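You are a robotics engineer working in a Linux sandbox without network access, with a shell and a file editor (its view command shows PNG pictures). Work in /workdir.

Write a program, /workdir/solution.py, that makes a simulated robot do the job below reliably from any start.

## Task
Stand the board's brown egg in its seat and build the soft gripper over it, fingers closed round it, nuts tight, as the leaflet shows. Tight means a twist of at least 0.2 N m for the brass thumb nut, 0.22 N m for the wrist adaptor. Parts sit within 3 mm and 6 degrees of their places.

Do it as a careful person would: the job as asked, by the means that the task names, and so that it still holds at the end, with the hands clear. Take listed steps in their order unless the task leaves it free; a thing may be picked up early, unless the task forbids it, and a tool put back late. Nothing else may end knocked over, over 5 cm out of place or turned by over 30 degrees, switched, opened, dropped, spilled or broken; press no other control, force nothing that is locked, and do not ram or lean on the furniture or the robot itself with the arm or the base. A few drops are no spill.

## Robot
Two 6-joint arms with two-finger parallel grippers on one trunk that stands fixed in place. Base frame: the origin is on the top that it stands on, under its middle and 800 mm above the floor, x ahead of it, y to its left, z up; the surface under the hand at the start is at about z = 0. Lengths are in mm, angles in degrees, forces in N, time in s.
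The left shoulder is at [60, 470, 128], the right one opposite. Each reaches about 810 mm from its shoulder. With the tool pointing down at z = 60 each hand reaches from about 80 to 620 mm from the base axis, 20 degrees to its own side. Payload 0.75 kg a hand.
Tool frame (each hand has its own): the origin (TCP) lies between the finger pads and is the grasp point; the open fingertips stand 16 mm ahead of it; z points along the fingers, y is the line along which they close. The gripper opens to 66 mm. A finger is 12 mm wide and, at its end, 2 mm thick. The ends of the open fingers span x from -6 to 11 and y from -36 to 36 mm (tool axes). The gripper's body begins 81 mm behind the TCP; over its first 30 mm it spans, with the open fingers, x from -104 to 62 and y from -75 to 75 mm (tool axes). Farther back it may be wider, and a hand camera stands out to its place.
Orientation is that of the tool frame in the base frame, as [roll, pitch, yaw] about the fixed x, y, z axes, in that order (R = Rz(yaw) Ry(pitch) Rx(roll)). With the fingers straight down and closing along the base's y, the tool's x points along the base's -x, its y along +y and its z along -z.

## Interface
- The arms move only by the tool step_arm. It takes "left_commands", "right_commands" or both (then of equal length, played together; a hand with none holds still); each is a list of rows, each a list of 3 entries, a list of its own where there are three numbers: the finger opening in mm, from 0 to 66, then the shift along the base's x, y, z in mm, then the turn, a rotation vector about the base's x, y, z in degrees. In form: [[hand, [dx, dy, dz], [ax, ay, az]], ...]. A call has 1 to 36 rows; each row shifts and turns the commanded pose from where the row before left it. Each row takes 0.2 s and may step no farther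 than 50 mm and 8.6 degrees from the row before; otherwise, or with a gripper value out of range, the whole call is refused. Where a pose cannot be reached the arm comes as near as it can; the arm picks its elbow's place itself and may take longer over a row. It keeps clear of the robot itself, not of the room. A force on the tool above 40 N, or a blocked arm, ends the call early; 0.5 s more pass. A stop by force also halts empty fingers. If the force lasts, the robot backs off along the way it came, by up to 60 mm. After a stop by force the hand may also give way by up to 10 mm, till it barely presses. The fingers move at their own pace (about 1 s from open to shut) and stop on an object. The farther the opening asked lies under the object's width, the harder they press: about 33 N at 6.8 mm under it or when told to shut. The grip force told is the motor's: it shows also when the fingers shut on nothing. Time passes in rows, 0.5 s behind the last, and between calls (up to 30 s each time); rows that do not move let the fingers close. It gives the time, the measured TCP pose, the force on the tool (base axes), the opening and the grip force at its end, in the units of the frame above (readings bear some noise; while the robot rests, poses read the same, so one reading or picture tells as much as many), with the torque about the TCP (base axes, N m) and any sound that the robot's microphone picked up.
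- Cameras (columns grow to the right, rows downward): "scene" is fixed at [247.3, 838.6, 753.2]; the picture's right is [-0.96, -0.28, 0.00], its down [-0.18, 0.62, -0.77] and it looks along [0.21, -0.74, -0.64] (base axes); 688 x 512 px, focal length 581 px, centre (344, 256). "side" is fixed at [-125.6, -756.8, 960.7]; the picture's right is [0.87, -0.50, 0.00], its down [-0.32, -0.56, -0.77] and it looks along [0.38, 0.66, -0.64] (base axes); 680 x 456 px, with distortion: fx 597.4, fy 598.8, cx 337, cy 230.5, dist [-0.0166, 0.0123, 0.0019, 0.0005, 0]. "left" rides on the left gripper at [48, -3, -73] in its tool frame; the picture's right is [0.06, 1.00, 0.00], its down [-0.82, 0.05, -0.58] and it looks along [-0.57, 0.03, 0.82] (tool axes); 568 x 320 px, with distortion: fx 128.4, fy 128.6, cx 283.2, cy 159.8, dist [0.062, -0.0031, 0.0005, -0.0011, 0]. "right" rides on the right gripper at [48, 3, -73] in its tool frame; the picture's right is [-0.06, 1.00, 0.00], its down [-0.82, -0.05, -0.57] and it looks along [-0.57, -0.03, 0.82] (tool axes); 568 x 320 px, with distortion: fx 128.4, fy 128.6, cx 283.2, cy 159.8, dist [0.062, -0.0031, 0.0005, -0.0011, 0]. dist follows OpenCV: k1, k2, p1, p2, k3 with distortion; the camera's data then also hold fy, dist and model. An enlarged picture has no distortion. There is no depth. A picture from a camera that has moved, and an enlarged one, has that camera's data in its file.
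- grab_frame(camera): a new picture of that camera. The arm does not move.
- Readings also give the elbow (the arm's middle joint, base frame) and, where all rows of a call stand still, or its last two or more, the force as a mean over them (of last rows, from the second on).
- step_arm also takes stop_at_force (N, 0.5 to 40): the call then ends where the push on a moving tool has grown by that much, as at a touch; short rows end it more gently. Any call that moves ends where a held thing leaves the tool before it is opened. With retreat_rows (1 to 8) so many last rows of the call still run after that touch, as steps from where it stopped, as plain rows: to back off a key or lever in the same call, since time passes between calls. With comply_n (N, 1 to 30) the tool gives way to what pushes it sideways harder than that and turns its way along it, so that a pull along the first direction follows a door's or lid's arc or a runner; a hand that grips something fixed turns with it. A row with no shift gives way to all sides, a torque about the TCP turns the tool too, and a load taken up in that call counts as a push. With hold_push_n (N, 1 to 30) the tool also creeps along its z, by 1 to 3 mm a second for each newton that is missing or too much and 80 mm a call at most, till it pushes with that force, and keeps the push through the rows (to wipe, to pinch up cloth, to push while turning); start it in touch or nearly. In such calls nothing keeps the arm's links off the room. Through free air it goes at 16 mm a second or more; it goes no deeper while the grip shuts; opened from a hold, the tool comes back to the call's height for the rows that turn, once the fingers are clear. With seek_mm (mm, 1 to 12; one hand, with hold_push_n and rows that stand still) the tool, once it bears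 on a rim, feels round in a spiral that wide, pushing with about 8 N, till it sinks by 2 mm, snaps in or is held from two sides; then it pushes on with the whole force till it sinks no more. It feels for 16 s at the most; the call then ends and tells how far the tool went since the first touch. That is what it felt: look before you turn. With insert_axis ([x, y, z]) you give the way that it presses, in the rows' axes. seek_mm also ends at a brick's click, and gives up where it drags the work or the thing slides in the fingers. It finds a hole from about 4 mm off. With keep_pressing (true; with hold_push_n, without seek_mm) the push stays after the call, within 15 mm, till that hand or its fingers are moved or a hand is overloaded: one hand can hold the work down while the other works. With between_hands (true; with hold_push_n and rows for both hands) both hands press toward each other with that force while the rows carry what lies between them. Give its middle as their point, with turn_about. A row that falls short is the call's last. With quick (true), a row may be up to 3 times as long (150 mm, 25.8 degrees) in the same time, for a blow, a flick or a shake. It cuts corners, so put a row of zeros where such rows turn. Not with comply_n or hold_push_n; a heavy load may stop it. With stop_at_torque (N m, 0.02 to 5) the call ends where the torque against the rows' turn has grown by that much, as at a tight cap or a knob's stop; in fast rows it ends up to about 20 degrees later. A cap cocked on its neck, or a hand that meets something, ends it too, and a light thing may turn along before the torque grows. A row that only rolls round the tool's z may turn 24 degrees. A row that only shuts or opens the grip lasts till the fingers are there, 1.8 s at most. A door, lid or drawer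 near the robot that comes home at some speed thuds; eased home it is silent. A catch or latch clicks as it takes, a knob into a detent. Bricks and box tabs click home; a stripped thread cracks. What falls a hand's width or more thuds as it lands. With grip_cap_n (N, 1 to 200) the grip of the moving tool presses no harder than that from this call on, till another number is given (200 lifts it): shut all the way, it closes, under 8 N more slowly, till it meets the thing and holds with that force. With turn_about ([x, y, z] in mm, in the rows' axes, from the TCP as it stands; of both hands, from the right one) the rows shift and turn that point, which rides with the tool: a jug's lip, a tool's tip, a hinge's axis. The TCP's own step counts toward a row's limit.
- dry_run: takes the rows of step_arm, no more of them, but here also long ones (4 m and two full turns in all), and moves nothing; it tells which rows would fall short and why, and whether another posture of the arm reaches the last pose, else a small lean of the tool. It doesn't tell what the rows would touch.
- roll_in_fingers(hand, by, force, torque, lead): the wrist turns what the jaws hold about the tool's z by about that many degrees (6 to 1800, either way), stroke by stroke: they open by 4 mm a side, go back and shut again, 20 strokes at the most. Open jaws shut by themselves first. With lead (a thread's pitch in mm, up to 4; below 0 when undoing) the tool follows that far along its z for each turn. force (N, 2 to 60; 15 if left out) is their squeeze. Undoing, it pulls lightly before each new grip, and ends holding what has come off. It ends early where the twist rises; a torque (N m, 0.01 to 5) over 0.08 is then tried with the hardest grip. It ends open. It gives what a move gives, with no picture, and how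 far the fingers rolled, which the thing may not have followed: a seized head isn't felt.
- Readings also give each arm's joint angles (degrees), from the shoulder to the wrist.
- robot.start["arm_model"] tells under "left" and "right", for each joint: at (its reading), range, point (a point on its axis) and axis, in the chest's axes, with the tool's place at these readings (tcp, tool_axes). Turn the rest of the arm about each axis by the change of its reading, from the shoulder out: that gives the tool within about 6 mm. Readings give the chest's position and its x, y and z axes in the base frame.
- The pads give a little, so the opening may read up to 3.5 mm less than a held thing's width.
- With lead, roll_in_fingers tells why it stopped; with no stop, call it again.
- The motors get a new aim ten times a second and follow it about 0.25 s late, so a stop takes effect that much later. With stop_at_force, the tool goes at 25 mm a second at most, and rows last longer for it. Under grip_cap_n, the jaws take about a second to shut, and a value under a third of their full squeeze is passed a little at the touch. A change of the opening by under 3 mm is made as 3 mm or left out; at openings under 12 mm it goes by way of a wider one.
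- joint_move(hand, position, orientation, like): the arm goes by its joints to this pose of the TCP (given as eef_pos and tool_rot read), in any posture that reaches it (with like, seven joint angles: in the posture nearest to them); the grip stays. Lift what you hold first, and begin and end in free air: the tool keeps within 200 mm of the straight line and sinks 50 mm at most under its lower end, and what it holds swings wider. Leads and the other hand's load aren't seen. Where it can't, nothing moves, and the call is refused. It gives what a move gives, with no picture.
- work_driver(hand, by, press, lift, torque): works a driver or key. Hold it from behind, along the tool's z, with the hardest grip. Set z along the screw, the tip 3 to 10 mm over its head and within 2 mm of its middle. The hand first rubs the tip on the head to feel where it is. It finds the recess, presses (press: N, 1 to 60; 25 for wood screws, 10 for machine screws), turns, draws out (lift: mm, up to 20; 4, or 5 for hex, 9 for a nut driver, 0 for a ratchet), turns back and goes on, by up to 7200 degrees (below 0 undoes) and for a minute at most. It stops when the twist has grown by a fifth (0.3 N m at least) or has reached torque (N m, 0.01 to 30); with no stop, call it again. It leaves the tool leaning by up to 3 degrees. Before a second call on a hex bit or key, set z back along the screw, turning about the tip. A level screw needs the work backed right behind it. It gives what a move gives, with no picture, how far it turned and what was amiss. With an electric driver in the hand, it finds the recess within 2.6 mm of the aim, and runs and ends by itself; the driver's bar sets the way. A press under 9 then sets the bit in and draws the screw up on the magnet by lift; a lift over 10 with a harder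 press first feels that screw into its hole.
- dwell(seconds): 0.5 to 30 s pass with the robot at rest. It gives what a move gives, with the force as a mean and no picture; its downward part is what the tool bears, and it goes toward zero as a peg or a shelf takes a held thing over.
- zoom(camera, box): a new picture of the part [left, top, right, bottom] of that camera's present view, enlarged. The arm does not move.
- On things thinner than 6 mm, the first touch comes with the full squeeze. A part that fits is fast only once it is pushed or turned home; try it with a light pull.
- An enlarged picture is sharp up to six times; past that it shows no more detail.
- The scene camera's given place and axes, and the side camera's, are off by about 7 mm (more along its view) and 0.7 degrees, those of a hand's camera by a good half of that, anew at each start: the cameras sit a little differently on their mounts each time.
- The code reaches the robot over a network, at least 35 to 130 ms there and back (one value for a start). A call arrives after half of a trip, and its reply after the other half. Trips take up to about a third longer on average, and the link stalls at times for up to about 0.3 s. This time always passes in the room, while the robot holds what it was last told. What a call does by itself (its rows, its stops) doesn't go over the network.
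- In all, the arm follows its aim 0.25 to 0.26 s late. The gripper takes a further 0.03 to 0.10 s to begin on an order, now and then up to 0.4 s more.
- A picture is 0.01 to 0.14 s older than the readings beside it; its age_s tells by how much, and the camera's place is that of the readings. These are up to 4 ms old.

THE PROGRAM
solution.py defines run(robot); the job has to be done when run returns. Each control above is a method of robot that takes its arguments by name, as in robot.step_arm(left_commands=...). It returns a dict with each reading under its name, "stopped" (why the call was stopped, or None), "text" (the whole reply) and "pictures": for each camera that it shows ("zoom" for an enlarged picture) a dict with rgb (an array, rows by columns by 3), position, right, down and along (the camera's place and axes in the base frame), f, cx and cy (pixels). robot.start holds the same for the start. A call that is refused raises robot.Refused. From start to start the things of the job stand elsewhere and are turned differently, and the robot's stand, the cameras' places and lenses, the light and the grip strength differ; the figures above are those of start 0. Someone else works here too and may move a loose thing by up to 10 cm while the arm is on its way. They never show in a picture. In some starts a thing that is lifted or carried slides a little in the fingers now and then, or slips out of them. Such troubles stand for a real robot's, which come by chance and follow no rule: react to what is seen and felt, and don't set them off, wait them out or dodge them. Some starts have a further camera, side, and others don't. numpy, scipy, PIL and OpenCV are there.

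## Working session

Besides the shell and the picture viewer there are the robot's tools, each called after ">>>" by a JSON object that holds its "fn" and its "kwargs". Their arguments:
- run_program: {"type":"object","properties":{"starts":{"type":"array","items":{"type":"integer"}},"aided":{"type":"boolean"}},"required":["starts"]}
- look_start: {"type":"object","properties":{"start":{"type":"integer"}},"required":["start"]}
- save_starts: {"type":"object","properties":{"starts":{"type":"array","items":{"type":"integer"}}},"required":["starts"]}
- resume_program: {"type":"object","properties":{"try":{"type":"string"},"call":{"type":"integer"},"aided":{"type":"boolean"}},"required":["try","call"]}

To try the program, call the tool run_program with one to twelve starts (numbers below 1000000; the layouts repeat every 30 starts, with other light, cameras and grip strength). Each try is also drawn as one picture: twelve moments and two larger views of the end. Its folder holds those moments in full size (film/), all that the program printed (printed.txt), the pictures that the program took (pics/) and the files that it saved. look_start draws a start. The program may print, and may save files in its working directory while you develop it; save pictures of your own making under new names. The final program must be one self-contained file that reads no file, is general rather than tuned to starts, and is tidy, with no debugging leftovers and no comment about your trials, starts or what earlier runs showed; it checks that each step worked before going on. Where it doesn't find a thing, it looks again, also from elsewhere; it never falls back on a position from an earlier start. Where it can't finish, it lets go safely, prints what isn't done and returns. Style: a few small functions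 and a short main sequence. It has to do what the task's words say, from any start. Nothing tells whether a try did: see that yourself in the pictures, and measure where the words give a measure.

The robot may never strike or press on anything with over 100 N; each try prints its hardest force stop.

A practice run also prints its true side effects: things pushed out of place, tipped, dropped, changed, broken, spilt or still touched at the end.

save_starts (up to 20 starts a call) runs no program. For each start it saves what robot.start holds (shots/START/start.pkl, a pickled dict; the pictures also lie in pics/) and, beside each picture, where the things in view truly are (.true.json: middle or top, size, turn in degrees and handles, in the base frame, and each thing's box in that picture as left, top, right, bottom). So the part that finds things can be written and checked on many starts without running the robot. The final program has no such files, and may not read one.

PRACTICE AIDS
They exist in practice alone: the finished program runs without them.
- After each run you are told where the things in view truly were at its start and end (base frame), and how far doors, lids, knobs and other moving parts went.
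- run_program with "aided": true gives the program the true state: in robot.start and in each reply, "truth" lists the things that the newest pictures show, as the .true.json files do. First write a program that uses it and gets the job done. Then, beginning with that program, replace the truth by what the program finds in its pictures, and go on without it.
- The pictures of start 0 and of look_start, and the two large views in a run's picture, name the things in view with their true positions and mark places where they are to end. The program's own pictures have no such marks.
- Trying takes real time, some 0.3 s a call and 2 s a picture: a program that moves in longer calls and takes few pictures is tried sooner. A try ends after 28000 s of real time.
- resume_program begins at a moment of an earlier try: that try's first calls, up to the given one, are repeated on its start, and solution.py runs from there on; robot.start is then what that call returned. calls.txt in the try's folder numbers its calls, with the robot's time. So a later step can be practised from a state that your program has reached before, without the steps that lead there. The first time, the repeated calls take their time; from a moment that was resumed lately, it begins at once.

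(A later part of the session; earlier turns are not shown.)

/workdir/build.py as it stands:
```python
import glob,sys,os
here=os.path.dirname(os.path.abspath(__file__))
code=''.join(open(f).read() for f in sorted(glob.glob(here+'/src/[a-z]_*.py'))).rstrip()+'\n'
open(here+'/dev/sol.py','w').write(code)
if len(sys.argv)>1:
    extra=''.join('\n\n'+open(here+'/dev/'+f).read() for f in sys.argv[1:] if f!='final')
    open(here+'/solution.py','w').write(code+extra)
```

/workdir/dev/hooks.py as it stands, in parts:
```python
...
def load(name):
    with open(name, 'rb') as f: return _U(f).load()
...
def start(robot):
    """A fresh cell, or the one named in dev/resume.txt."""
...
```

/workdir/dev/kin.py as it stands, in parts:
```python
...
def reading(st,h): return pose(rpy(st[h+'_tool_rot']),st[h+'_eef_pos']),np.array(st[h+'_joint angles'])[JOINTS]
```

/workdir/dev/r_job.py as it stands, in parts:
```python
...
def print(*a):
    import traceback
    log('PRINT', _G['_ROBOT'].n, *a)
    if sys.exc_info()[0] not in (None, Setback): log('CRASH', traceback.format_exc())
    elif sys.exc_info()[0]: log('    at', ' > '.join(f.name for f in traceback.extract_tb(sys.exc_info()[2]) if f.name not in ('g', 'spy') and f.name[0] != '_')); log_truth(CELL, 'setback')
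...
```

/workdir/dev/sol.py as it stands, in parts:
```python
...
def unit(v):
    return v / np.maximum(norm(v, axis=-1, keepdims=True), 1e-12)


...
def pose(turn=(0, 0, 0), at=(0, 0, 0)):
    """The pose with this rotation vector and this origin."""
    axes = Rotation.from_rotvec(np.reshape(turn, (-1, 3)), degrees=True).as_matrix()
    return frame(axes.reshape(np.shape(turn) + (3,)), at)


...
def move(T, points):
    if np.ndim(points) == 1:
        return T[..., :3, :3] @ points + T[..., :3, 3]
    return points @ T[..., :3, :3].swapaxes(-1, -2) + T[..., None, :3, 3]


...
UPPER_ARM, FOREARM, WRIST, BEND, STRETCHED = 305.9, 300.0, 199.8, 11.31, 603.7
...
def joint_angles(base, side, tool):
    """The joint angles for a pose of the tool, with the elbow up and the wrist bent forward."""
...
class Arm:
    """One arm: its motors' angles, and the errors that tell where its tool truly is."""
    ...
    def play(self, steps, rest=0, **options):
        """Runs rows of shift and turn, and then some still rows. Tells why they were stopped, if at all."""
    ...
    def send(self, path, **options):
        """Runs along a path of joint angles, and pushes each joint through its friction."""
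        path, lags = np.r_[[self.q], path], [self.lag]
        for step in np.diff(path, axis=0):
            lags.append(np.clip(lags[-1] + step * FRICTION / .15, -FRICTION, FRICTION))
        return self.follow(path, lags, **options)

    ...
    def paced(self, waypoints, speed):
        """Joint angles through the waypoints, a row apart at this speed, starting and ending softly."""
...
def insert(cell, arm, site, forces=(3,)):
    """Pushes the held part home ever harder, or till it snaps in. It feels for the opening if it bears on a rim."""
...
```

```bash
cd /workdir/runs; grep -n -B9 -A3 "^PRINT.*get round the nut" 056_start210/log.txt 056_start218/log.txt | grep -v "   see" | cut -c1-330
```

```text
056_start210/log.txt-313-    wind 328 t 367 [-0.8,0.3,7.6 F-10,12,-1 T-0.07/-0.11 w24.9] -> [-0.6,1.4,7.2 F-3,3,1 T0.07/0.10 w24.9] tilt 0.8 stand [-0.5  0.5  0.1] h 166.9 
056_start210/log.txt-314-   send 329 left 10 rows from [45.3 31.1 48.  -2.  93.8 -0.2] to [ 42.4  40.1  32.3   6.7 107.4 -75.5] miss [-0.5  2.7 -5.1  1.   3.4  0.4] F [-12.   10.5   1.2] None time: 369.7 | left_eef_pos: [434.8, 99.5, 211.9] | left_tool_rot: [-177.5, 6.9, 60.4] | left_wrist_force: [-12.0, 10.5, 1.2] | left_wrist_
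056_start210/log.txt-315-    wind 329 t 370 [-0.6,1.4,7.2 F-3,3,1 T0.07/0.10 w24.9] -> [1.8,0.7,7.4 F-12,10,1 T0.07/0.11 w24.9] tilt 0.8 stand [-0.5  0.5  0.1] h 166.9 
056_start210/log.txt-319-screw nut calls 311-337 SETBACK the hand does not get round the nut
056_start210/log.txt:320:PRINT 337 Once more: the hand does not get round the nut.
056_start210/log.txt-321-    at persist > attempt > screw > regrip > pinch > pinch
056_start210/log.txt-322-    TRUTH setback seat [-16, -16, 49] y-160 t0; egg [-16, -16, 83] y-147 t4; palm [-22, -4, 203] y30 t0; nut [54, -16, 197] y91 t0; stand [377, 99, 110] y-90 t0
--
056_start210/log.txt-381-    wind 414 t 483 [-1.5,-0.6,7.7 F-8,10,0 T0.06/0.02 w24.6] -> [-1.4,1.5,7.2 F6,-7,6 T0.06/0.11 w24.6] tilt 0.8 stand [ 0.9 -1.2 -0.4] h 163.8 
056_start210/log.txt-382-   EGG 415 t 485 step_arm tilt 8 [362.0, 97.0, 83.0] -148.0
056_start210/log.txt-383-    wind 415 t 485 [-1.4,1.5,7.2 F6,-7,6 T0.06/0.11 w24.6] -> [0.8,1.3,7.0 F-13,11,-0 T0.11/0.12 w24.3] tilt 0.6 stand [ 0.9 -1.2 -0.4] h 163.8 
056_start210/log.txt-387-screw nut calls 346-423 SETBACK the hand does not get round the nut
056_start210/log.txt:388:PRINT 423 Once more: the hand does not get round the nut.
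056_start210/log.txt-389-    at persist > attempt > screw > regrip > pinch > pinch
056_start210/log.txt-390-    TRUTH setback seat [-16, -16, 49] y-160 t0; egg [-16, -15, 83] y-148 t8; palm [-22, -4, 203] y29 t0; nut [54, -16, 193] y176 t0; stand [379, 96, 110] y-91 t0
--
056_start218/log.txt-340-    wind 369 t 404 [-0.8,0.6,7.0 F1,-2,0 T-0.03/-0.03 w24.4] -> [-0.0,2.6,6.9 F-7,9,-4 T0.07/0.10 w24.4] tilt 0.6 stand [-1.  -0.1  0.4] h 167.3 
056_start218/log.txt-341-    wind 370 t 407 [-0.0,2.6,6.9 F-7,9,-4 T0.07/0.10 w24.4] -> [1.2,2.2,6.9 F-12,16,-1 T0.14/0.15 w24.4] tilt 0.5 stand [-1.  -0.1  0.4] h 167.3 
056_start218/log.txt-345-screw nut calls 351-378 SETBACK the hand does not get round the nut
056_start218/log.txt:346:PRINT 378 Once more: the hand does not get round the nut.
056_start218/log.txt-347-    at persist > attempt > screw > regrip > pinch > pinch
056_start218/log.txt-348-    TRUTH setback seat [-16, -16, 49] y-125 t0; egg [-16, -16, 83] y-147 t1; palm [-22, -28, 203] y151 t0; ring [96, -46, 28] y-76 t0; nut [54, -15, 197] y-130 t0; stand [328, 49, 110] y-89 t0
```

```bash
cd /workdir/runs; grep -c FLIP 05*/log.txt | grep -v ":0"; grep -h -A1 "  FLIP" 05[0-5]*/log.txt | head -20;  sed -n '1572,1582p' 056_start222/calls.txt | cut -c1-400; sed -n '/^FIT ring 3/,/^FIT manifold/p' 056_start222/log.txt | grep -vE "^   see|^    regain|holds" | cut -c1-200 | sed -n '90,400p' | grep -vE "  FLIP" | tail -50
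```

```text
056_start214/log.txt:18
056_start222/log.txt:116
056_start225/log.txt:46
1572 1792.9 s step_arm
1573 1793.7 s step_arm
1574 1793.8 s zoom
1575 1795.0 s step_arm
1576 1801.8 s step_arm
1577 1803.6 s joint_move
1578 1804.4 s step_arm
1579 1805.6 s joint_move
1580 1806.6 s step_arm
1581 1807.8 s joint_move
1582 1808.7 s step_arm
   send 1703 right 8 rows from [ 79.9  43.   20.3  -3.6 102.4 160.7] to [ 49.3  30.   45.2  28.8  87.3 155.7] miss [ 20.2  12.8 -25.7 -22.6  16.4   4.1] F [3.1 7.2 7.8] None time: 1943.3 | left_eef_po
   UNFLIP [55.9, 49.4, 0.0, 2.6, 17.8, 104.4, 164.3]
   send 1705 right 7 rows from [ 69.5  42.7  19.5   6.2 103.7 159.8] to [ 49.3  30.   45.2  28.8  87.3 155.7] miss [  6.7  10.6 -24.8 -11.5   8.6   6. ] F [4.2 6.2 8.7] None time: 1945.9 | left_eef_po
   UNFLIP [55.0, 50.6, 0.0, 2.3, 19.5, 105.5, 164.7]
   send 1707 right 4 rows from [ 55.9  40.6  20.3  17.3  95.9 161.7] to [ 49.3  30.   45.2  28.8  87.3 155.7] miss [  5.7  11.6 -24.9  -9.9   9.7   6.1] F [5.4 6.2 7.6] None time: 1948.2 | left_eef_po
   UNFLIP [54.0, 51.1, 0.0, 2.8, 20.7, 105.9, 164.4]
   send 1709 right 4 rows from [ 55.   41.6  20.3  18.9  97.  161.7] to [ 49.3  30.   45.2  28.8  87.3 155.7] miss [  4.7  12.8 -25.6  -8.7  10.8   5.8] F [4.3 5.7 7.5] None time: 1950.4 | left_eef_po
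   UNFLIP [53.6, 52.2, 0.0, 2.2, 21.6, 107.2, 164.7]
   send 1711 right 4 rows from [ 54.   42.8  19.5  20.1  98.1 161.5] to [ 49.3  30.   45.2  28.8  87.3 155.7] miss [  4.4  13.3 -25.1  -8.   11.6   5.7] F [4.3 6.7 8.7] None time: 1952.8 | left_eef_po
   UNFLIP [53.2, 52.9, 0.0, 2.2, 23.0, 107.7, 164.9]
   send 1713 right 4 rows from [ 53.7  43.3  20.1  20.9  98.9 161.4] to [ 49.3  30.   45.2  28.8  87.3 155.7] miss [  3.9  13.7 -24.5  -6.6  11.9   5.6] F [5.7 7.2 7. ] None time: 1955.0 | left_eef_po
look_round calls 1701-1713 SETBACK the right arm has no free way
PRINT 1713 Once more: the right arm has no free way.
    at persist > attempt > choose > loose_parts > look_round > survey > go
    TRUTH setback seat [-19, -13, 48] y28 t0; egg [-20, -12, 82] y-44 t12; palm [-27, -23, 202] y140 t0; finger [5, 16, 145] y49 t0; ring [7, 19, 202] y-124 t0; finger [-7, -48, 145] y-70 t0; finger [
recover calls 1713-1719 t 1955 cpu 0.5 
   UNFLIP [52.7, 53.6, 0.0, 2.2, 23.7, 108.2, 164.9]
   send 1721 right 4 rows from [ 53.2  43.7  20.7  22.2  99.2 161.3] to [ 49.3  30.   45.2  28.8  87.3 155.7] miss [  3.5  14.5 -24.6  -6.   12.4   5.6] F [5.7 7.6 7.5] None time: 1958.7 | left_eef_po
   UNFLIP [52.3, 54.3, 0.0, 2.2, 24.5, 108.7, 165.1]
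   send 1723 right 4 rows from [ 52.7  44.5  20.6  22.8  99.7 161.3] to [ 49.3  30.   45.2  28.8  87.3 155.7] miss [  3.   15.5 -25.2  -5.2  13.3   5.7] F [6.6 7.  7.3] None time: 1960.9 | left_eef_po
   UNFLIP [51.7, 54.7, 0.0, 2.2, 25.2, 108.9, 165.3]
   send 1725 right 4 rows from [ 52.3  45.5  20.   23.6 100.5 161.4] to [ 49.3  30.   45.2  28.8  87.3 155.7] miss [  2.5  16.  -25.5  -4.7  13.7   5.9] F [5.5 7.2 7.1] None time: 1963.2 | left_eef_po
   UNFLIP [51.9, 55.3, 0.0, 2.2, 25.1, 110.0, 166.0]
   UNFLIP [51.9, 51.4, 0.0, 13.3, 24.6, 106.0, 164.5]
look_round calls 1719-1741 t 1972 cpu 2.2 manifold [ -86.7 -169.4    6.9] tilt 0; egg [-59.9 364.9  10. ] tilt 83; adaptor [  -2.  -323.5   -7.5] tilt 103; coupling [-74.  -80.5   7.4] tilt 83; ring [
    identify ['ring'] 48 evidence 6.7 score 0.72 like 0.89 at [-86.  126.8   5.9] tilt 94
    identify ['ring'] 48 evidence -1.4 score 0.31 like 0.43 at [-74.3 132.3  -3.2] tilt 48
    identify ['ring'] 2 evidence 6.7 score 0.71 like 0.90 at [-86.3 125.8   7.3] tilt 92
    identify ['coupling'] 48 evidence 1.6 score 0.48 like 0.70 at [-84.4 128.9   4.7] tilt 44
    identify ['coupling'] 48 evidence 1.6 score 0.46 like 0.71 at [-84.5 128.1   5.5] tilt 44
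confirm ring calls 1741-1748 t 1988 cpu 3.9 [-87.1 125.5   6.4] tilt 92
easiest calls 1748-1748 t 1988 cpu 0.8 ring [-87.1 125.5   6.4] tilt 92 left theta 110 tilt 18 rest None
    pinch 1766-1767 [ 0.9 -1.3  1.1 -1.1  0.  -0.3] w 12.8 q [  46.8   12.2  114.4   22.2   59.8 -103.3]
pick ring calls 1748-1767 t 2009 cpu 0.9 back 100 width 12.8 off [ 0.7 -0.1 -0.6 -0.6  0.8 -0.6]
draw_out calls 1767-1774 t 2014 cpu 0.4 
bring calls 1774-1782 t 2022 cpu 1.0 
    align 1782-1810 [0.4 0.5 0.  0.1 1.6 1. ] doubt [0.1 0.2 0.2 0.7 0.7 0.1]
    enter True 0.3,0.2,0.1|-1  0.3,-0.0,-0.1|0  0.2,-0.2,1.0|-0  0.1,-0.4,1.8|0  -0.5,0.4,4.0|-1  -0.2,-0.2,4.8|-0  -0.2,-0.2,4.8|-1  0.1,-0.4,4.9|-1  0.2,-0.6,5.3|2  0.2,-0.6,5.4|1  0.2,-0.5,5.6|2
    press 1822 9 {} went [ -0.7   0.1 -12.3] err [ 0.7 -0.4 -4.1 -0.1  0.4 -0.2] F [ 0.6 -0.4  3.3] mean [0.24, -0.27, 4.95] w 14.5 t 2.4 
    press 1823 9 {} went [ 0.  -0.1 -3.9] err [ 0.7 -0.5 -0.3  0.9  0.2 -0.1] F [-0.3  1.1  9.2] mean [-0.57, 0.36, 7.25] w 14.5 t 1.8 
    press 1824 9 {} went [ 0.2 -0.2 -1.7] err [ 0.6 -0.9  1.2  1.1 -0.1 -0.1] F [-1.4  1.1 10.3] mean [-1.55, 1.07, 10.15] w 14.5 t 1.8 
    press 1825 9 {} went [ 0.1 -0.1 -0.2] err [ 0.7 -1.   1.3  1.3 -0.3  0.1] F [-1.9  1.7 11.9] mean [-1.16, 0.34, 10.37] w 14.5 t 1.8 
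    press 1826 1 {} went [-0.1  0.1  0.3] err [ 0.7 -0.9  1.2  0.3 -0.3  0.2] F [1.6 1.4 3.6] mean [1.03, 0.99, 5.36] w 14.5 t 3.0 
insert calls 1782-1827 t 2061 cpu 4.0 
release finger calls 1827-1833 t 2068 cpu 0.0 
    misfit 0.5 mm 2.6 deg [-0.1  0.4 -0.4  0.4  2.6 -0. ] doubt [0.8 0.2 1.1 1.2 1.2 0. ] stand [19.5 -7.6 -5. ] board [324.   43.1  -4.7]
    TRUTH inspect seat [-19, -14, 48] y28 t0; egg [-19, -12, 82] y-44 t12; palm [-27, -24, 202] y140 t0; finger [5, 16, 145] y49 t0; ring [7, 18, 202] y-124 t0; finger [-6, -48, 145] y-70 t0; ring [-5
sits_right ring calls 1833-1835 t 2068 cpu 0.6 True
CHECKPOINT 1835 t 2068 wall 3613 cpu 260 {'step_arm': [1233, 2494, 1981], 'grab_frame': [165, 145, 0], 'zoom': [379, 395, 0], 'joint_move': [58, 85, 76]}
FIT manifold 1
```

```bash
cd /workdir; export OMP_NUM_THREADS=1; python3 - <<'E'
import pickle
s=pickle.load(open('shots/0/start.pkl','rb'))
print(s['arm_model']['right']['range'])
E
cat > dev/r_flip.py <<'E'
def run(robot):
    arm = Arm(robot, 'right'); last = {}
    read = arm.read
    def spy(reply): last.update(reply); read(reply)
    arm.read = spy; arm.bend_elbow = lambda o: None
    def show(t): print(t, last['right_joint angles'], arm.q.round(1), arm.reading[:3, 3].round(), arm.force)
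    for near in (4, 12, 22, 40):
        arm.send(arm.paced(np.array([10, 45, 45, 20, 90, 30.]), 200), rest=1); show('start')
        for k in range(4):
            out = unit(move(arm.reading, -WRIST * Z) - arm.shoulder[:3, 3])
            arm.play(np.r_[out * (32 if k == 0 else 18), 0, 0, 0][None], rest=2); show(' out')
            arm.play(np.r_[-out * 10 - 3 * Z, 0, 0, 0][None], rest=2); show(' in')
            if last['right_joint angles'][3] < BEND: break
        else:
            try:
                like = last['right_joint angles']; like[3] = 3; 
                arm.read(robot.joint_move(hand='right', position=(arm.reading[:3, 3]).tolist(), orientation=list(last['right_tool_rot']), like=like)); show(' forced')
            except robot.Refused as e: print(e)
        inward = unit(arm.shoulder[:3, 3] - move(arm.reading, -WRIST * Z))
        goal = pose(at=near * inward + 5 * Z) @ arm.reading
        try:
            arm.read(robot.joint_move(hand='right', position=goal[:3, 3].tolist(), orientation=list(last['right_tool_rot']), like=np.insert(joint_angles(arm.shoulder, 1, goal), 2, 0).tolist())); show(' unflip %d' % near)
            print(last['text'][:300], goal[:3, 3].round())
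        except robot.Refused as e: print(e)
E
python3 build.py r_flip.py
```

```text
[[-175.0, 175.0], [-104.0, 70.0], [0.0, 0.0], [2.0, 178.0], [-175.0, 175.0], [-105.0, 126.0], [-175.0, 175.0]]
```

>>> {"fn": "run_program", "kwargs": {"starts": [19]}}

```text
start 19: the program ran to its end; ended at 48 s after 44 calls; force stops 0; side effects: none; picture: runs/057_start19/film.png
truly, at the start (base frame, mm): egg seat middle [489.0, 38.0, 37.0], turned 1.0 degrees; test egg middle [280.0, 208.0, 53.0], turned -90.0 degrees; gripper palm middle [469.0, 190.0, 52.0], turned 34.0 degrees; bellows finger middle [457.0, -194.0, 109.0], turned 0.0 degrees; seal ring middle [257.0, -161.0, 28.0], turned -40.0 degrees; bellows finger middle [457.0, -250.0, 109.0], turned 0.0 degrees; seal ring middle [255.0, -37.0, 28.0], turned -141.0 degrees; bellows finger middle [457.0, -306.0, 109.0], turned 0.0 degrees; seal ring middle [502.0, -93.0, 28.0], turned -103.0 degrees; air manifold middle [271.0, -261.0, 29.0], turned -154.0 degrees; brass thumb nut middle [252.0, 49.0, 30.0], turned -58.0 degrees; brass thumb nut middle [340.0, 174.0, 30.0], turned 71.0 degrees; brass thumb nut middle [252.0, -90.0, 30.0], turned -40.0 degrees; wrist adaptor middle [484.0, -390.0, 26.0], turned 0.0 degrees; inlet coupling middle [343.0, 216.0, 31.0], turned -130.0 degrees; trial stand middle [376.0, -50.0, 110.0], turned -90.0 degrees
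truly, at the end (base frame, mm): egg seat middle [489.0, 38.0, 37.0], turned 1.0 degrees; test egg middle [280.0, 208.0, 53.0], turned -90.0 degrees; gripper palm middle [469.0, 190.0, 52.0], turned 34.0 degrees; bellows finger middle [457.0, -194.0, 109.0], turned 0.0 degrees; seal ring middle [257.0, -161.0, 28.0], turned -40.0 degrees; bellows finger middle [457.0, -250.0, 109.0], turned 0.0 degrees; seal ring middle [255.0, -37.0, 28.0], turned -141.0 degrees; bellows finger middle [457.0, -306.0, 109.0], turned 0.0 degrees; seal ring middle [502.0, -93.0, 28.0], turned -103.0 degrees; air manifold middle [271.0, -261.0, 29.0], turned -154.0 degrees; brass thumb nut middle [252.0, 49.0, 30.0], turned -58.0 degrees; brass thumb nut middle [340.0, 174.0, 30.0], turned 71.0 degrees; brass thumb nut middle [252.0, -90.0, 30.0], turned -40.0 degrees; wrist adaptor middle [484.0, -390.0, 26.0], turned 0.0 degrees; inlet coupling middle [343.0, 216.0, 31.0], turned -130.0 degrees; trial stand middle [376.0, -50.0, 110.0], turned -90.0 degrees
8] [10.1 52.2 33.4 20.2 95.2 31.9] [ 608. -303.  100.] [ 4.7  0.7 -2.4]
 out [10.1, 59.5, 0.0, 15.2, 20.5, 103.4, 34.5] [ 10.   59.1  15.8  20.5 103.1  34.4] [ 621. -302.  120.] [-6.5 -0.8  0.2]
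 in [10.0, 52.2, 0.0, 34.3, 20.2, 94.5, 31.7] [10.  52.2 34.4 20.2 94.5 31.7] [ 608. -303.   95.] [ 0.7  0.5 -2.9]
 forced [10.0, 52.8, 0.0, 34.4, 20.1, 94.5, 31.6] [10.  52.6 34.6 20.1 94.5 31.6] [ 607. -304.   89.] [0.7 0.7 2.1]
 unflip 22 [10.0, 47.0, 0.0, 49.5, 20.0, 87.8, 29.4] [10.  46.8 49.7 20.  87.7 29.5] [ 584. -308.   68.] [15.4  2.6 -0.4]
time: 35.8
left_eef_pos: [285.8, 37.9, 257.3]
left_tool_rot: [179.0, -0.6, 179.6]
left_wrist_force: [0.2, 0.7, 0.5]
left_wrist_torque: [0.0, 0.03, 0.04]
left_grip_width: 65.9
left_grip_force: 0.1
left_joint angles: [62.4, 32.6, 0.0, 36.2, 0.1, 112.3, 61.9]
left_elbow: [158.0, 282.0, 348.8]
right_eef [ 586. -307.   89.]
start [10.1, 45.4, 0.0, 44.6, 19.9, 90.5, 30.0] [10.  45.3 44.7 19.9 90.4 30. ] [ 594. -306.  109.] [-1.1 -0.5 -4.5]
 out [10.1, 57.8, 0.0, 16.2, 20.3, 103.7, 34.9] [ 10.   57.7  16.4  20.3 103.6  34.9] [ 618. -303.  132.] [-7.6 -1.4  0.9]
 in [10.1, 50.8, 0.0, 34.4, 20.2, 95.1, 32.1] [10.  50.7 34.7 20.2 95.  32. ] [ 606. -304.  108.] [ 1.   0.1 -4.1]
 out [10.1, 58.3, 0.0, 15.6, 20.5, 103.6, 34.8] [ 10.   58.5  15.1  20.5 103.9  34.9] [ 619. -302.  130.] [-6.2 -0.9  0.9]
 in [10.0, 51.3, 0.0, 34.2, 20.2, 94.9, 32.0] [10.  51.2 34.3 20.2 94.9 32. ] [ 607. -303.  105.] [-0.1  0.  -3. ]
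 out [10.0, 58.5, 0.0, 16.0, 20.4, 103.2, 34.6] [ 10.   58.3  16.3  20.4 103.   34.5] [ 620. -302.  127.] [-7.8 -1.5 -0.7]
 in [10.0, 51.5, 0.0, 34.4, 20.2, 94.6, 31.8] [10.  51.4 34.5 20.2 94.6 31.9] [ 608. -303.  102.] [ 1.1  0.1 -2.4]
 out [10.0, 58.8, 0.0, 16.0, 20.4, 102.9, 34.4] [ 10.   59.6  14.2  20.5 103.8  34.8] [ 621. -302.  123.] [-6.3 -0.5 -0.8]
 in [10.0, 51.8, 0.0, 34.4, 20.2, 94.3, 31.7] [10.  51.6 34.6 20.2 94.2 31.6] [ 609. -303.   99.] [ 0.5  1.3 -3.6]
 forced [10.0, 52.2, 0.0, 34.8, 20.0, 94.1, 31.6] [10.  52.  35.1 20.1 94.  31.7] [ 608. -304.   93.] [-1.1  0.1  2.6]
 unflip 40 [10.0, 42.2, 0.0, 58.5, 19.9, 83.4, 28.2] [10.  42.1 58.6 19.9 83.3 28.2] [ 569. -311.   67.] [15.   2.  -0.6]
time: 47.7
left_eef_pos: [285.8, 37.9, 257.3]
left_tool_rot: [179.0, -0.6, 179.6]
left_wrist_force: [-0.3, -1.1, -0.1]
left_wrist_torque: [0.0, 0.0, 0.03]
left_grip_width: 65.9
left_grip_force: 0.0
left_joint angles: [62.4, 32.6, 0.0, 36.2, 0.1, 112.3, 61.9]
left_elbow: [158.0, 282.0, 348.8]
right_e [ 570. -311.   87.]
```

```bash
cd /workdir; export OMP_NUM_THREADS=1; cat > dev/r_flip.py <<'E'
def run(robot):
    arm = Arm(robot, 'right'); last = {}
    read = arm.read
    def spy(reply): last.update(reply); read(reply)
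    arm.read = spy; arm.bend_elbow = lambda o: None
    def show(t): print(t, last['right_joint angles'], arm.q[2].round(1), arm.reading[:3, 3].round())
    for near, q in ((12, [10, 45, 45, 20, 90, 30.]), (22, [10, 58, 40, 20, 80, 30.]), (30, [10, 30, 40, 20, 90, 30.])):
        arm.send(arm.paced(np.array(q), 200), rest=1)
        out = unit(move(arm.reading, -WRIST * Z) - arm.shoulder[:3, 3])
        arm.play(np.r_[out * 45, 0, 0, 0][None], rest=2); show(' out')
        for k in range(3):
            try:
                like = list(last['right_joint angles']); like[3] = 2; like[1] += 6; like[5] += 6
                arm.read(robot.joint_move(hand='right', position=(arm.reading[:3, 3] + 8 * Z + k * out).tolist(), orientation=list(last['right_tool_rot']), like=like)); show(' forced')
            except robot.Refused as e: print(e)
            if last['right_joint angles'][3] < BEND: break
            arm.play(np.array([np.r_[out * 20, 0, 0, 0], np.r_[out * 10, 0, 0, 5], np.r_[out * 20 + 15 * Z, 0, 0, -5]]), rest=2); show(' far')
            if last['right_joint angles'][3] < BEND: break
        inward = unit(arm.shoulder[:3, 3] - move(arm.reading, -WRIST * Z))
        goal = pose(at=near * inward + 15 * Z) @ arm.reading
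        try:
            arm.read(robot.joint_move(hand='right', position=goal[:3, 3].tolist(), orientation=list(last['right_tool_rot']), like=np.insert(joint_angles(arm.shoulder, 1, goal), 2, 0).tolist())); show(' unflip %d' % near)
        except robot.Refused as e: print(e)
E
python3 build.py r_flip.py
```

```text
(no output)
```

>>> {"fn": "run_program", "kwargs": {"starts": [19]}}

```text
start 19: the program ran to its end; ended at 25 s after 27 calls; force stops 0; side effects: none; picture: runs/058_start19/film.png
truly, at the start (base frame, mm): egg seat middle [489.0, 38.0, 37.0], turned 1.0 degrees; test egg middle [280.0, 208.0, 53.0], turned -90.0 degrees; gripper palm middle [469.0, 190.0, 52.0], turned 34.0 degrees; bellows finger middle [457.0, -194.0, 109.0], turned 0.0 degrees; seal ring middle [257.0, -161.0, 28.0], turned -40.0 degrees; bellows finger middle [457.0, -250.0, 109.0], turned 0.0 degrees; seal ring middle [255.0, -37.0, 28.0], turned -141.0 degrees; bellows finger middle [457.0, -306.0, 109.0], turned 0.0 degrees; seal ring middle [502.0, -93.0, 28.0], turned -103.0 degrees; air manifold middle [271.0, -261.0, 29.0], turned -154.0 degrees; brass thumb nut middle [252.0, 49.0, 30.0], turned -58.0 degrees; brass thumb nut middle [340.0, 174.0, 30.0], turned 71.0 degrees; brass thumb nut middle [252.0, -90.0, 30.0], turned -40.0 degrees; wrist adaptor middle [484.0, -390.0, 26.0], turned 0.0 degrees; inlet coupling middle [343.0, 216.0, 31.0], turned -130.0 degrees; trial stand middle [376.0, -50.0, 110.0], turned -90.0 degrees
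truly, at the end (base frame, mm): egg seat middle [490.0, 38.0, 37.0], turned 2.0 degrees; test egg middle [281.0, 208.0, 53.0], turned -90.0 degrees; gripper palm middle [469.0, 190.0, 52.0], turned 35.0 degrees; bellows finger middle [459.0, -194.0, 109.0], turned 0.0 degrees; seal ring middle [259.0, -161.0, 28.0], turned -40.0 degrees; bellows finger middle [459.0, -250.0, 109.0], turned 0.0 degrees; seal ring middle [257.0, -37.0, 28.0], turned -141.0 degrees; bellows finger middle [459.0, -306.0, 109.0], turned 0.0 degrees; seal ring middle [504.0, -93.0, 28.0], turned -103.0 degrees; air manifold middle [274.0, -261.0, 29.0], turned -154.0 degrees; brass thumb nut middle [253.0, 49.0, 30.0], turned -58.0 degrees; brass thumb nut middle [341.0, 174.0, 30.0], turned 72.0 degrees; brass thumb nut middle [254.0, -90.0, 30.0], turned -40.0 degrees; wrist adaptor middle [484.0, -390.0, 26.0], turned 0.0 degrees; inlet coupling middle [341.0, 218.0, 30.0], turned 145.0 degrees; trial stand middle [378.0, -50.0, 110.0], turned -90.0 degrees
 out [10.1, 59.9, 0.0, 16.3, 20.4, 102.8, 34.3] 16.8 [ 620. -301.  110.]
 forced [10.1, 60.6, 0.0, 15.5, 20.4, 104.0, 34.5] 15.4 [ 618. -302.  107.]
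 far [10.1, 60.7, 0.0, 15.5, 20.4, 104.1, 34.5] 15.9 [ 618. -302.  107.]
it found no way there; nothing moved
 far [10.1, 60.9, 0.0, 15.3, 20.4, 103.9, 34.6] 15.9 [ 618. -302.  106.]
it found no way there; nothing moved
 far [10.1, 60.9, 0.0, 15.3, 20.4, 103.9, 34.6] 14.9 [ 618. -302.  106.]
 unflip 12 [10.1, 54.2, 0.0, 30.8, 19.9, 97.9, 32.7] 30.9 [ 605. -304.   94.]
 out [9.9, 68.5, 0.0, 13.7, 20.3, 93.8, 35.0] 14.4 [ 650. -297.   36.]
 forced [9.9, 67.9, 0.0, 13.8, 20.3, 94.0, 35.0] 16.2 [ 650. -297.   42.]
 far [9.9, 68.5, 0.0, 13.3, 20.3, 94.7, 35.2] 14.8 [ 648. -298.   38.]
 forced [9.9, 68.7, 0.0, 12.8, 20.3, 95.2, 35.3] 15.1 [ 647. -298.   38.]
 far [9.9, 68.6, 0.0, 13.1, 20.3, 95.3, 35.2] 14.9 [ 646. -298.   38.]
it found no way there; nothing moved
 far [9.9, 68.6, 0.0, 13.0, 20.3, 95.4, 35.2] 11.3 [ 646. -298.   38.]
 unflip 22 [9.7, 55.0, 0.0, 39.9, 20.2, 83.5, 31.2] 39.9 [ 626. -304.   38.]
 out [10.4, 40.5, 0.0, 16.0, 20.2, 101.7, 33.4] 16.2 [ 596. -303.  308.]
it found no way there; nothing moved
 far [10.4, 40.5, 0.0, 16.0, 20.2, 101.7, 33.4] 15.8 [ 596. -303.  308.]
it found no way there; nothing moved
 far [10.4, 41.6, 0.0, 14.8, 20.3, 102.7, 33.7] 13.7 [ 597. -303.  302.]
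it found no way there; nothing moved
 far [10.4, 41.6, 0.0, 14.8, 20.3, 102.7, 33.7] 13.7 [ 597. -303.  302.]
 unflip 30 [10.4, 28.9, 0.0, 42.0, 19.8, 91.1, 29.6] 42.2 [ 578. -306.  281.]
```

```bash
cd /workdir/runs; sed -n '300,345p;378,400p' 056_start210/log.txt | cut -c1-250;  grep -h -B12 -A2 "^PRINT.*left hand met" 056_start215/log.txt 056_start234/log.txt | grep -v "   see" | cut -c1-250
```

```text
    stroke left worth 14.9 lean 10 angle 150
    stroke right worth 0.3 lean 40 angle 15
   see 314 left board True score 0.85 seen 95 sur 0 step [-0.2 -0.1  0.1  0.  -0.  -0.1] doubt [1.4 1.4 0.7 0.2 0.2 0.2]
   see 314 left palm True score 0.79 seen 245 sur 1 step [-0.6  0.6  0.2 -0.   0.  -0.2] doubt [1.1 1.3 0.5 0.1 0.1 0.8]
   see 314 left stand True score 0.86 seen 34 sur 0 step [ 0.1  0.   0.1  0.  -0.   0.1] doubt [0.3 0.3 0.4 0.1 0.1 0.2]
   see 315 left nut True score 0.81 seen 215 sur 3 step [ 0.1  0.1 -1.4  1.3  0.5  0. ] doubt [0.3 0.4 1.5 1.  1.  0.1]
   see 319 left board True score 0.87 seen 88 sur 0 step [-0.3 -0.1  0.1  0.   0.   0. ] doubt [0.9 1.1 0.7 0.1 0.1 0.2]
   see 319 left palm True score 0.79 seen 293 sur 1 step [-0.1  0.3  0.   0.  -0.  -0. ] doubt [0.3 0.4 0.5 0.1 0.1 0.2]
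   see 319 left stand True score 0.85 seen 48 sur 0 step [ 0.1  0.   0.1  0.  -0.   0. ] doubt [0.2 0.3 0.3 0.1 0.1 0.1]
   see 320 left nut True score 0.82 seen 212 sur 5 step [0.  0.2 0.4 1.2 0.  0. ] doubt [0.3 0.3 0.7 0.6 0.6 0.1]
   see 325 left palm True score 0.80 seen 225 sur 3 step [ 0.1 -1.2  0.2 -0.2 -0.1  0. ] doubt [0.7 0.7 0.7 0.2 0.2 0.2]
   see 325 left stand True score 0.70 seen 35 sur 2 step [-0.3  0.4 -0.3  0.1  0.1 -0. ] doubt [0.3 0.4 0.4 0.1 0.1 0.1]
   see 325 left nut True score 0.85 seen 123 sur 4 step [ 0.  -0.1  0.1 -0.2  0.8 -0. ] doubt [0.3 0.3 0.7 0.5 0.5 0.1]
    wind 328 t 367 [-0.8,0.3,7.6 F-10,12,-1 T-0.07/-0.11 w24.9] -> [-0.6,1.4,7.2 F-3,3,1 T0.07/0.10 w24.9] tilt 0.8 stand [-0.5  0.5  0.1] h 166.9 
   send 329 left 10 rows from [45.3 31.1 48.  -2.  93.8 -0.2] to [ 42.4  40.1  32.3   6.7 107.4 -75.5] miss [-0.5  2.7 -5.1  1.   3.4  0.4] F [-12.   10.5   1.2] None time: 369.7 | left_eef_pos: [434.8, 99.5, 211.9] | left_tool_rot: [-177.5, 6.9, 60.
    wind 329 t 370 [-0.6,1.4,7.2 F-3,3,1 T0.07/0.10 w24.9] -> [1.8,0.7,7.4 F-12,10,1 T0.07/0.11 w24.9] tilt 0.8 stand [-0.5  0.5  0.1] h 166.9 
   see 332 left palm True score 0.80 seen 228 sur 7 step [ 1.1 -1.4  0.4 -0.3 -0.2 -0.2] doubt [0.8 0.8 0.7 0.2 0.2 0.3]
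   see 332 left stand True score 0.68 seen 38 sur 3 step [-0.5  0.5 -0.3  0.1  0.1  0. ] doubt [0.4 0.5 0.4 0.1 0.1 0.2]
   see 332 left nut True score 0.86 seen 122 sur 5 step [ 0.1 -0.3  0.  -0.9  0.5 -0. ] doubt [0.2 0.2 0.6 0.5 0.5 0.2]
screw nut calls 311-337 SETBACK the hand does not get round the nut
PRINT 337 Once more: the hand does not get round the nut.
    at persist > attempt > screw > regrip > pinch > pinch
    TRUTH setback seat [-16, -16, 49] y-160 t0; egg [-16, -16, 83] y-147 t4; palm [-22, -4, 203] y30 t0; nut [54, -16, 197] y91 t0; stand [377, 99, 110] y-90 t0
   see 338 scene board True score 0.84 seen 367 sur 6 step [ 0.3 -0.2  0.1  0.   0.   0.2] doubt [0.4 0.7 0.2 0.  0.  0.1]
   see 339 side board True score 0.81 seen 448 sur 4 step [ 0.2 -0.1 -0.1 -0.  -0.   0.1] doubt [0.2 0.4 0.3 0.  0.  0.1]
   see 340 scene palm True score 0.82 seen 353 sur 2 step [ 0.2  0.1 -0.   0.  -0.1 -0.1] doubt [0.3 0.4 0.2 0.1 0.1 0.2]
   see 340 scene stand True score 0.83 seen 391 sur 4 step [ 0.2 -0.5  0.1 -0.1 -0.1  0.1] doubt [0.2 0.4 0.2 0.1 0.1 0.1]
   see 341 side palm True score 0.80 seen 374 sur 0 step [ 0.   0.1  0.  -0.   0.  -0. ] doubt [0.2 0.3 0.3 0.1 0.1 0.1]
   see 341 side stand True score 0.74 seen 340 sur 2 step [ 0.1 -0.1 -0.  -0.  -0.   0. ] doubt [0.2 0.3 0.3 0.1 0.1 0.1]
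   see 342 scene board True score 0.84 seen 367 sur 0 step [0.  0.1 0.  0.  0.  0. ] doubt [0.1 0.3 0.2 0.  0.  0. ]
   see 343 side board True score 0.81 seen 448 sur 1 step [ 0.1 -0.  -0.1 -0.   0.   0. ] doubt [0.2 0.2 0.3 0.  0.  0. ]
    regain True board [361.7  93.4  -0.3] stand [-0.   0.2 -0.2] F [array([ 10.2, -11.5,   4.9]), array([3.4, 0.3, 3.9])]
recover calls 337-346 t 382 cpu 0.7 
    holds 346 True short 6.3 misfit 6.3 mm 1.1 deg
    stroke left worth 14.1 lean 10 angle 142
    stroke right worth 0.3 lean 40 angle 15
   see 351 left board True score 0.82 seen 100 sur 2 step [-0.6  0.7  0.   0.1  0.1 -0.2] doubt [1.1 1.  0.7 0.1 0.2 0.2]
   see 351 left palm True score 0.80 seen 241 sur 4 step [-0.4  0.4  0.5  0.  -0.  -0. ] doubt [0.2 0.4 0.5 0.1 0.1 0.1]
   see 351 left stand True score 0.86 seen 36 sur 0 step [-0.  0.  0. -0. -0. -0.] doubt [0.2 0.2 0.3 0.1 0.1 0.1]
   see 352 left nut True score 0.81 seen 215 sur 3 step [-0.2 -0.4 -0.7  0.4  1.3 -0. ] doubt [0.3 0.4 1.5 1.  1.  0.1]
   see 356 left board True score 0.83 seen 100 sur 1 step [-0.2  0.2 -0.1  0.   0.  -0.1] doubt [1.  1.  0.7 0.1 0.1 0.2]
   see 356 left palm True score 0.78 seen 292 sur 1 step [-0.1  0.4  0.1  0.   0.   0. ] doubt [0.2 0.4 0.4 0.1 0.1 0.1]
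   see 356 left stand True score 0.85 seen 47 sur 0 step [ 0.   0.   0.1  0.  -0.   0. ] doubt [0.2 0.2 0.3 0.1 0.1 0.1]
   see 357 left nut True score 0.84 seen 211 sur 2 step [ 0.   0.2  0.7 -0.2  0.3  0. ] doubt [0.3 0.3 0.7 0.6 0.6 0.1]
   see 362 left palm True score 0.81 seen 227 sur 1 step [-0.2 -0.5  0.4 -0.1 -0.   0. ] doubt [0.6 0.6 0.7 0.2 0.2 0.2]
   see 362 left stand True score 0.68 seen 34 sur 1 step [-0.2  0.3 -0.2  0.1  0.1  0. ] doubt [0.3 0.4 0.4 0.1 0.1 0.1]
   see 411 left palm True score 0.80 seen 231 sur 3 step [ 0.6 -1.1 -0.2 -0.2 -0.1  0.2] doubt [0.8 0.8 0.7 0.2 0.2 0.3]
   see 411 left stand True score 0.66 seen 39 sur 0 step [ 0.1  0.1 -0.   0.  -0.   0. ] doubt [0.3 0.4 0.3 0.1 0.1 0.2]
   see 411 left nut True score 0.86 seen 121 sur 1 step [-0.1  0.1 -0.2 -0.1  0.1  0. ] doubt [0.3 0.3 0.6 0.5 0.5 0.2]
    wind 414 t 483 [-1.5,-0.6,7.7 F-8,10,0 T0.06/0.02 w24.6] -> [-1.4,1.5,7.2 F6,-7,6 T0.06/0.11 w24.6] tilt 0.8 stand [ 0.9 -1.2 -0.4] h 163.8 
   EGG 415 t 485 step_arm tilt 8 [362.0, 97.0, 83.0] -148.0
    wind 415 t 485 [-1.4,1.5,7.2 F6,-7,6 T0.06/0.11 w24.6] -> [0.8,1.3,7.0 F-13,11,-0 T0.11/0.12 w24.3] tilt 0.6 stand [ 0.9 -1.2 -0.4] h 163.8 
   see 418 left palm True score 0.80 seen 228 sur 2 step [ 0.5 -0.7  0.1 -0.1 -0.  -0.2] doubt [0.8 0.8 0.7 0.2 0.2 0.3]
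   see 418 left stand True score 0.76 seen 40 sur 1 step [-0.3  0.4 -0.2  0.1  0.1  0. ] doubt [0.3 0.4 0.3 0.1 0.1 0.2]
   see 418 left nut True score 0.86 seen 121 sur 0 step [ 0.  -0.1 -0.  -0.2  0.  -0. ] doubt [0.3 0.3 0.6 0.5 0.5 0.2]
screw nut calls 346-423 SETBACK the hand does not get round the nut
PRINT 423 Once more: the hand does not get round the nut.
    at persist > attempt > screw > regrip > pinch > pinch
    TRUTH setback seat [-16, -16, 49] y-160 t0; egg [-16, -15, 83] y-148 t8; palm [-22, -4, 203] y29 t0; nut [54, -16, 193] y176 t0; stand [379, 96, 110] y-91 t0
   see 424 scene board True score 0.85 seen 368 sur 2 step [ 0.4 -0.6  0.   0.   0.  -0. ] doubt [0.6 0.6 0.2 0.  0.  0.1]
   see 425 side board True score 0.81 seen 448 sur 2 step [ 0.1 -0.3 -0.1 -0.   0.   0. ] doubt [0.2 0.3 0.3 0.  0.  0.1]
   see 426 scene palm True score 0.82 seen 349 sur 4 step [-0.2  0.3 -0.1  0.  -0.1 -0.2] doubt [0.4 0.4 0.2 0.1 0.1 0.2]
   see 426 scene stand True score 0.83 seen 389 sur 2 step [-0.1 -0.1  0.  -0.  -0.   0. ] doubt [0.2 0.4 0.2 0.1 0.1 0.1]
   see 427 side palm True score 0.80 seen 369 sur 1 step [-0.   0.2  0.1 -0.   0.  -0. ] doubt [0.2 0.3 0.2 0.1 0.1 0.1]
   see 427 side stand True score 0.76 seen 341 sur 2 step [-0.   0.2  0.   0.  -0.  -0. ] doubt [0.2 0.3 0.3 0.1 0.1 0.1]
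   see 428 scene board True score 0.85 seen 368 sur 0 step [-0.  0.  0.  0.  0. -0.] doubt [0.1 0.3 0.2 0.  0.  0. ]
   see 429 side board True score 0.81 seen 448 sur 1 step [ 0.1 -0.  -0.1 -0.   0.   0. ] doubt [0.2 0.2 0.3 0.  0.  0. ]
    regain True board [363.1  91.3  -0.4] stand [ 0.4 -0.3 -0.6] F [array([ 11.4, -11.9,   5.3]), array([3.4, 0.3, 3.9])]
recover calls 423-433 t 498 cpu 0.6 
    lead 821 left bearing [6.4] F [-3.5  7.1  8.3] q [ 81.9  37.9  88.2 -24.7  97.5 151.7]
    lead 822 left bearing [8.] F [-4.8  9.6 10.9] q [ 81.9  38.   88.1 -24.6  97.5 151.7]
    press 824 1 {} went [ 1.3 -3.5  0.5] err  F [-2.   6.8  4.3] mean [-2.08, 7.81, 4.94] w 36.7 t 3.0 
    lead 824 left bearing [11.6 11.6  0.3  0.3] F [-2.   6.8  4.3] q [ 81.7  38.4  87.  -24.7  97.8 151.7]
    pinch 818-824 [ 3.4  2.5 -2.7 -0.1  0.5  0.4] w 36.7 q [ 81.7  38.4  87.  -24.7  97.8 151.7]
pick nut calls 807-824 SETBACK the left hand met something
PRINT 824 Once more: the left hand met something.
    at persist > attempt > fetch > pick > pinch > pinch > settle > lead
    TRUTH setback seat [-16, -16, 49] y-18 t0; egg [-17, -17, 83] y59 t10; palm [-3, -17, 203] y-91 t0; ring [-101, -42, 28] y-33 t0; nut [54, -17, 190] y-28 t0; nut [-50, 45, 190] y-95 t0; stand [381, -5, 110] y-91 t0
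--
easiest calls 847-847 t 1070 cpu 5.9 nut [-166.8  136.   -13.6] tilt 180 left theta 140 tilt 40 rest [ -89.7  140.3   12.7  100.5   42.1 -100.6]
    lead 861 left bearing [9.6] F [-1.1  4.4 12.7] q [ 76.4  35.5  87.3 -13.9  93.6 -21.4]
    press 863 1 {} went [0. 0. 0.] err  F [-0.5 -1.8  4. ] mean [-0.42, -0.38, 5.69] w 36.9 t 3.0 
    lead 863 left bearing [14.6 14.6 -0.3 -0.3] F [-0.5 -1.8  4. ] q [ 76.4  35.5  87.3 -13.9  93.6 -21.4]
    pinch 858-863 [ 0.4 -0.8 -2.7 -1.8  0.1  0.8] w 36.9 q [ 76.4  35.5  87.3 -13.9  93.6 -21.4]
pick nut calls 847-863 SETBACK the left hand met something
PRINT 863 Once more: the left hand met something.
    at persist > attempt > fetch > pick > pinch > pinch > settle > lead
    TRUTH setback seat [-16, -16, 49] y-18 t0; egg [-17, -17, 83] y59 t10; palm [-3, -17, 203] y-91 t0; ring [-101, -42, 28] y-33 t0; nut [54, -17, 190] y-28 t0; nut [-50, 45, 190] y-95 t0; stand [381, -5, 110] y-91 t0
--
easiest calls 885-885 t 1117 cpu 10.1 nut [-168.3  135.3  -16.2] tilt 180 left theta 160 tilt 20 rest [-100.3  129.7   12.7  -35.5   84.9   35.5]
    lead 896 left bearing [-0.9  6.8] F [ 1.2 -2.9  9.3] q [66.7 26.5 96.2  2.8 78.9 -0.2]
    lead 897 left bearing [8.6] F [-2.3  5.6 13.1] q [66.8 26.5 96.2  2.7 78.9 -0.3]
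    lead 898 left bearing [10.4] F [-2.7  7.5 15.4] q [66.7 26.6 96.1  2.8 79.  -0.5]
    press 900 1 {} went [ 0.8 -2.   0.1] err  F [-3.4  6.   4.6] mean [-3.06, 7.27, 4.86] w 36.9 t 3.1 
    lead 900 left bearing [12.  12.   0.1  0.1] F [-3.4  6.   4.6] q [66.7 27.4 94.8  2.8 80.3 -0.5]
    pinch 896-900 [ 1.8 -2.2 -2.4 -0.7 -0.7  0.8] w 36.9 q [66.7 27.4 94.8  2.8 80.3 -0.5]
pick nut calls 885-900 SETBACK the left hand met something
PRINT 900 Once more: the left hand met something.
    at persist > attempt > fetch > pick > pinch > pinch > settle > lead
    TRUTH setback seat [-16, -16, 49] y-18 t0; egg [-17, -17, 83] y59 t10; palm [-3, -17, 203] y-91 t0; ring [-101, -42, 28] y-33 t0; nut [54, -17, 190] y-28 t0; nut [-50, 45, 190] y-95 t0; stand [381, -5, 110] y-91 t0
--
    lead 676 left bearing [8.] F [-0.9 -5.8  9.7] q [ 78.3  31.9  87.6 -13.1  75.8 -35.1]
    lead 677 left bearing [10.4] F [-2.5 -4.3 12.1] q [ 78.4  31.9  87.6 -13.2  75.7 -35. ]
    lead 678 left bearing [10.] F [-1.9 -5.3 11.4] q [ 78.6  31.9  87.7 -13.7  75.6 -34.9]
    press 680 1 {} went [ 0.   1.2 -0. ] err  F [-1.1  3.7  4.1] mean [-1.25, 2.08, 4.85] w 36.4 t 2.9 
    lead 680 left bearing [12.8 12.8 -0.2 -0.2] F [-1.1  3.7  4.1] q [ 78.7  31.9  87.8 -13.9  76.  -34.6]
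    pinch 674-680 [-1.1 -0.1 -2.2 -0.7  1.1  0.3] w 36.4 q [ 78.7  31.9  87.8 -13.9  76.  -34.6]
pick nut calls 663-680 SETBACK the left hand met something
PRINT 680 Once more: the left hand met something.
    at persist > attempt > fetch > pick > pinch > pinch > settle > lead
    TRUTH setback seat [-15, -15, 49] y-46 t0; egg [-17, -15, 83] y38 t12; palm [-22, -28, 203] y149 t0; nut [54, -16, 190] y42 t0; nut [-50, 46, 190] y-149 t0; stand [382, 40, 110] y-91 t0
```

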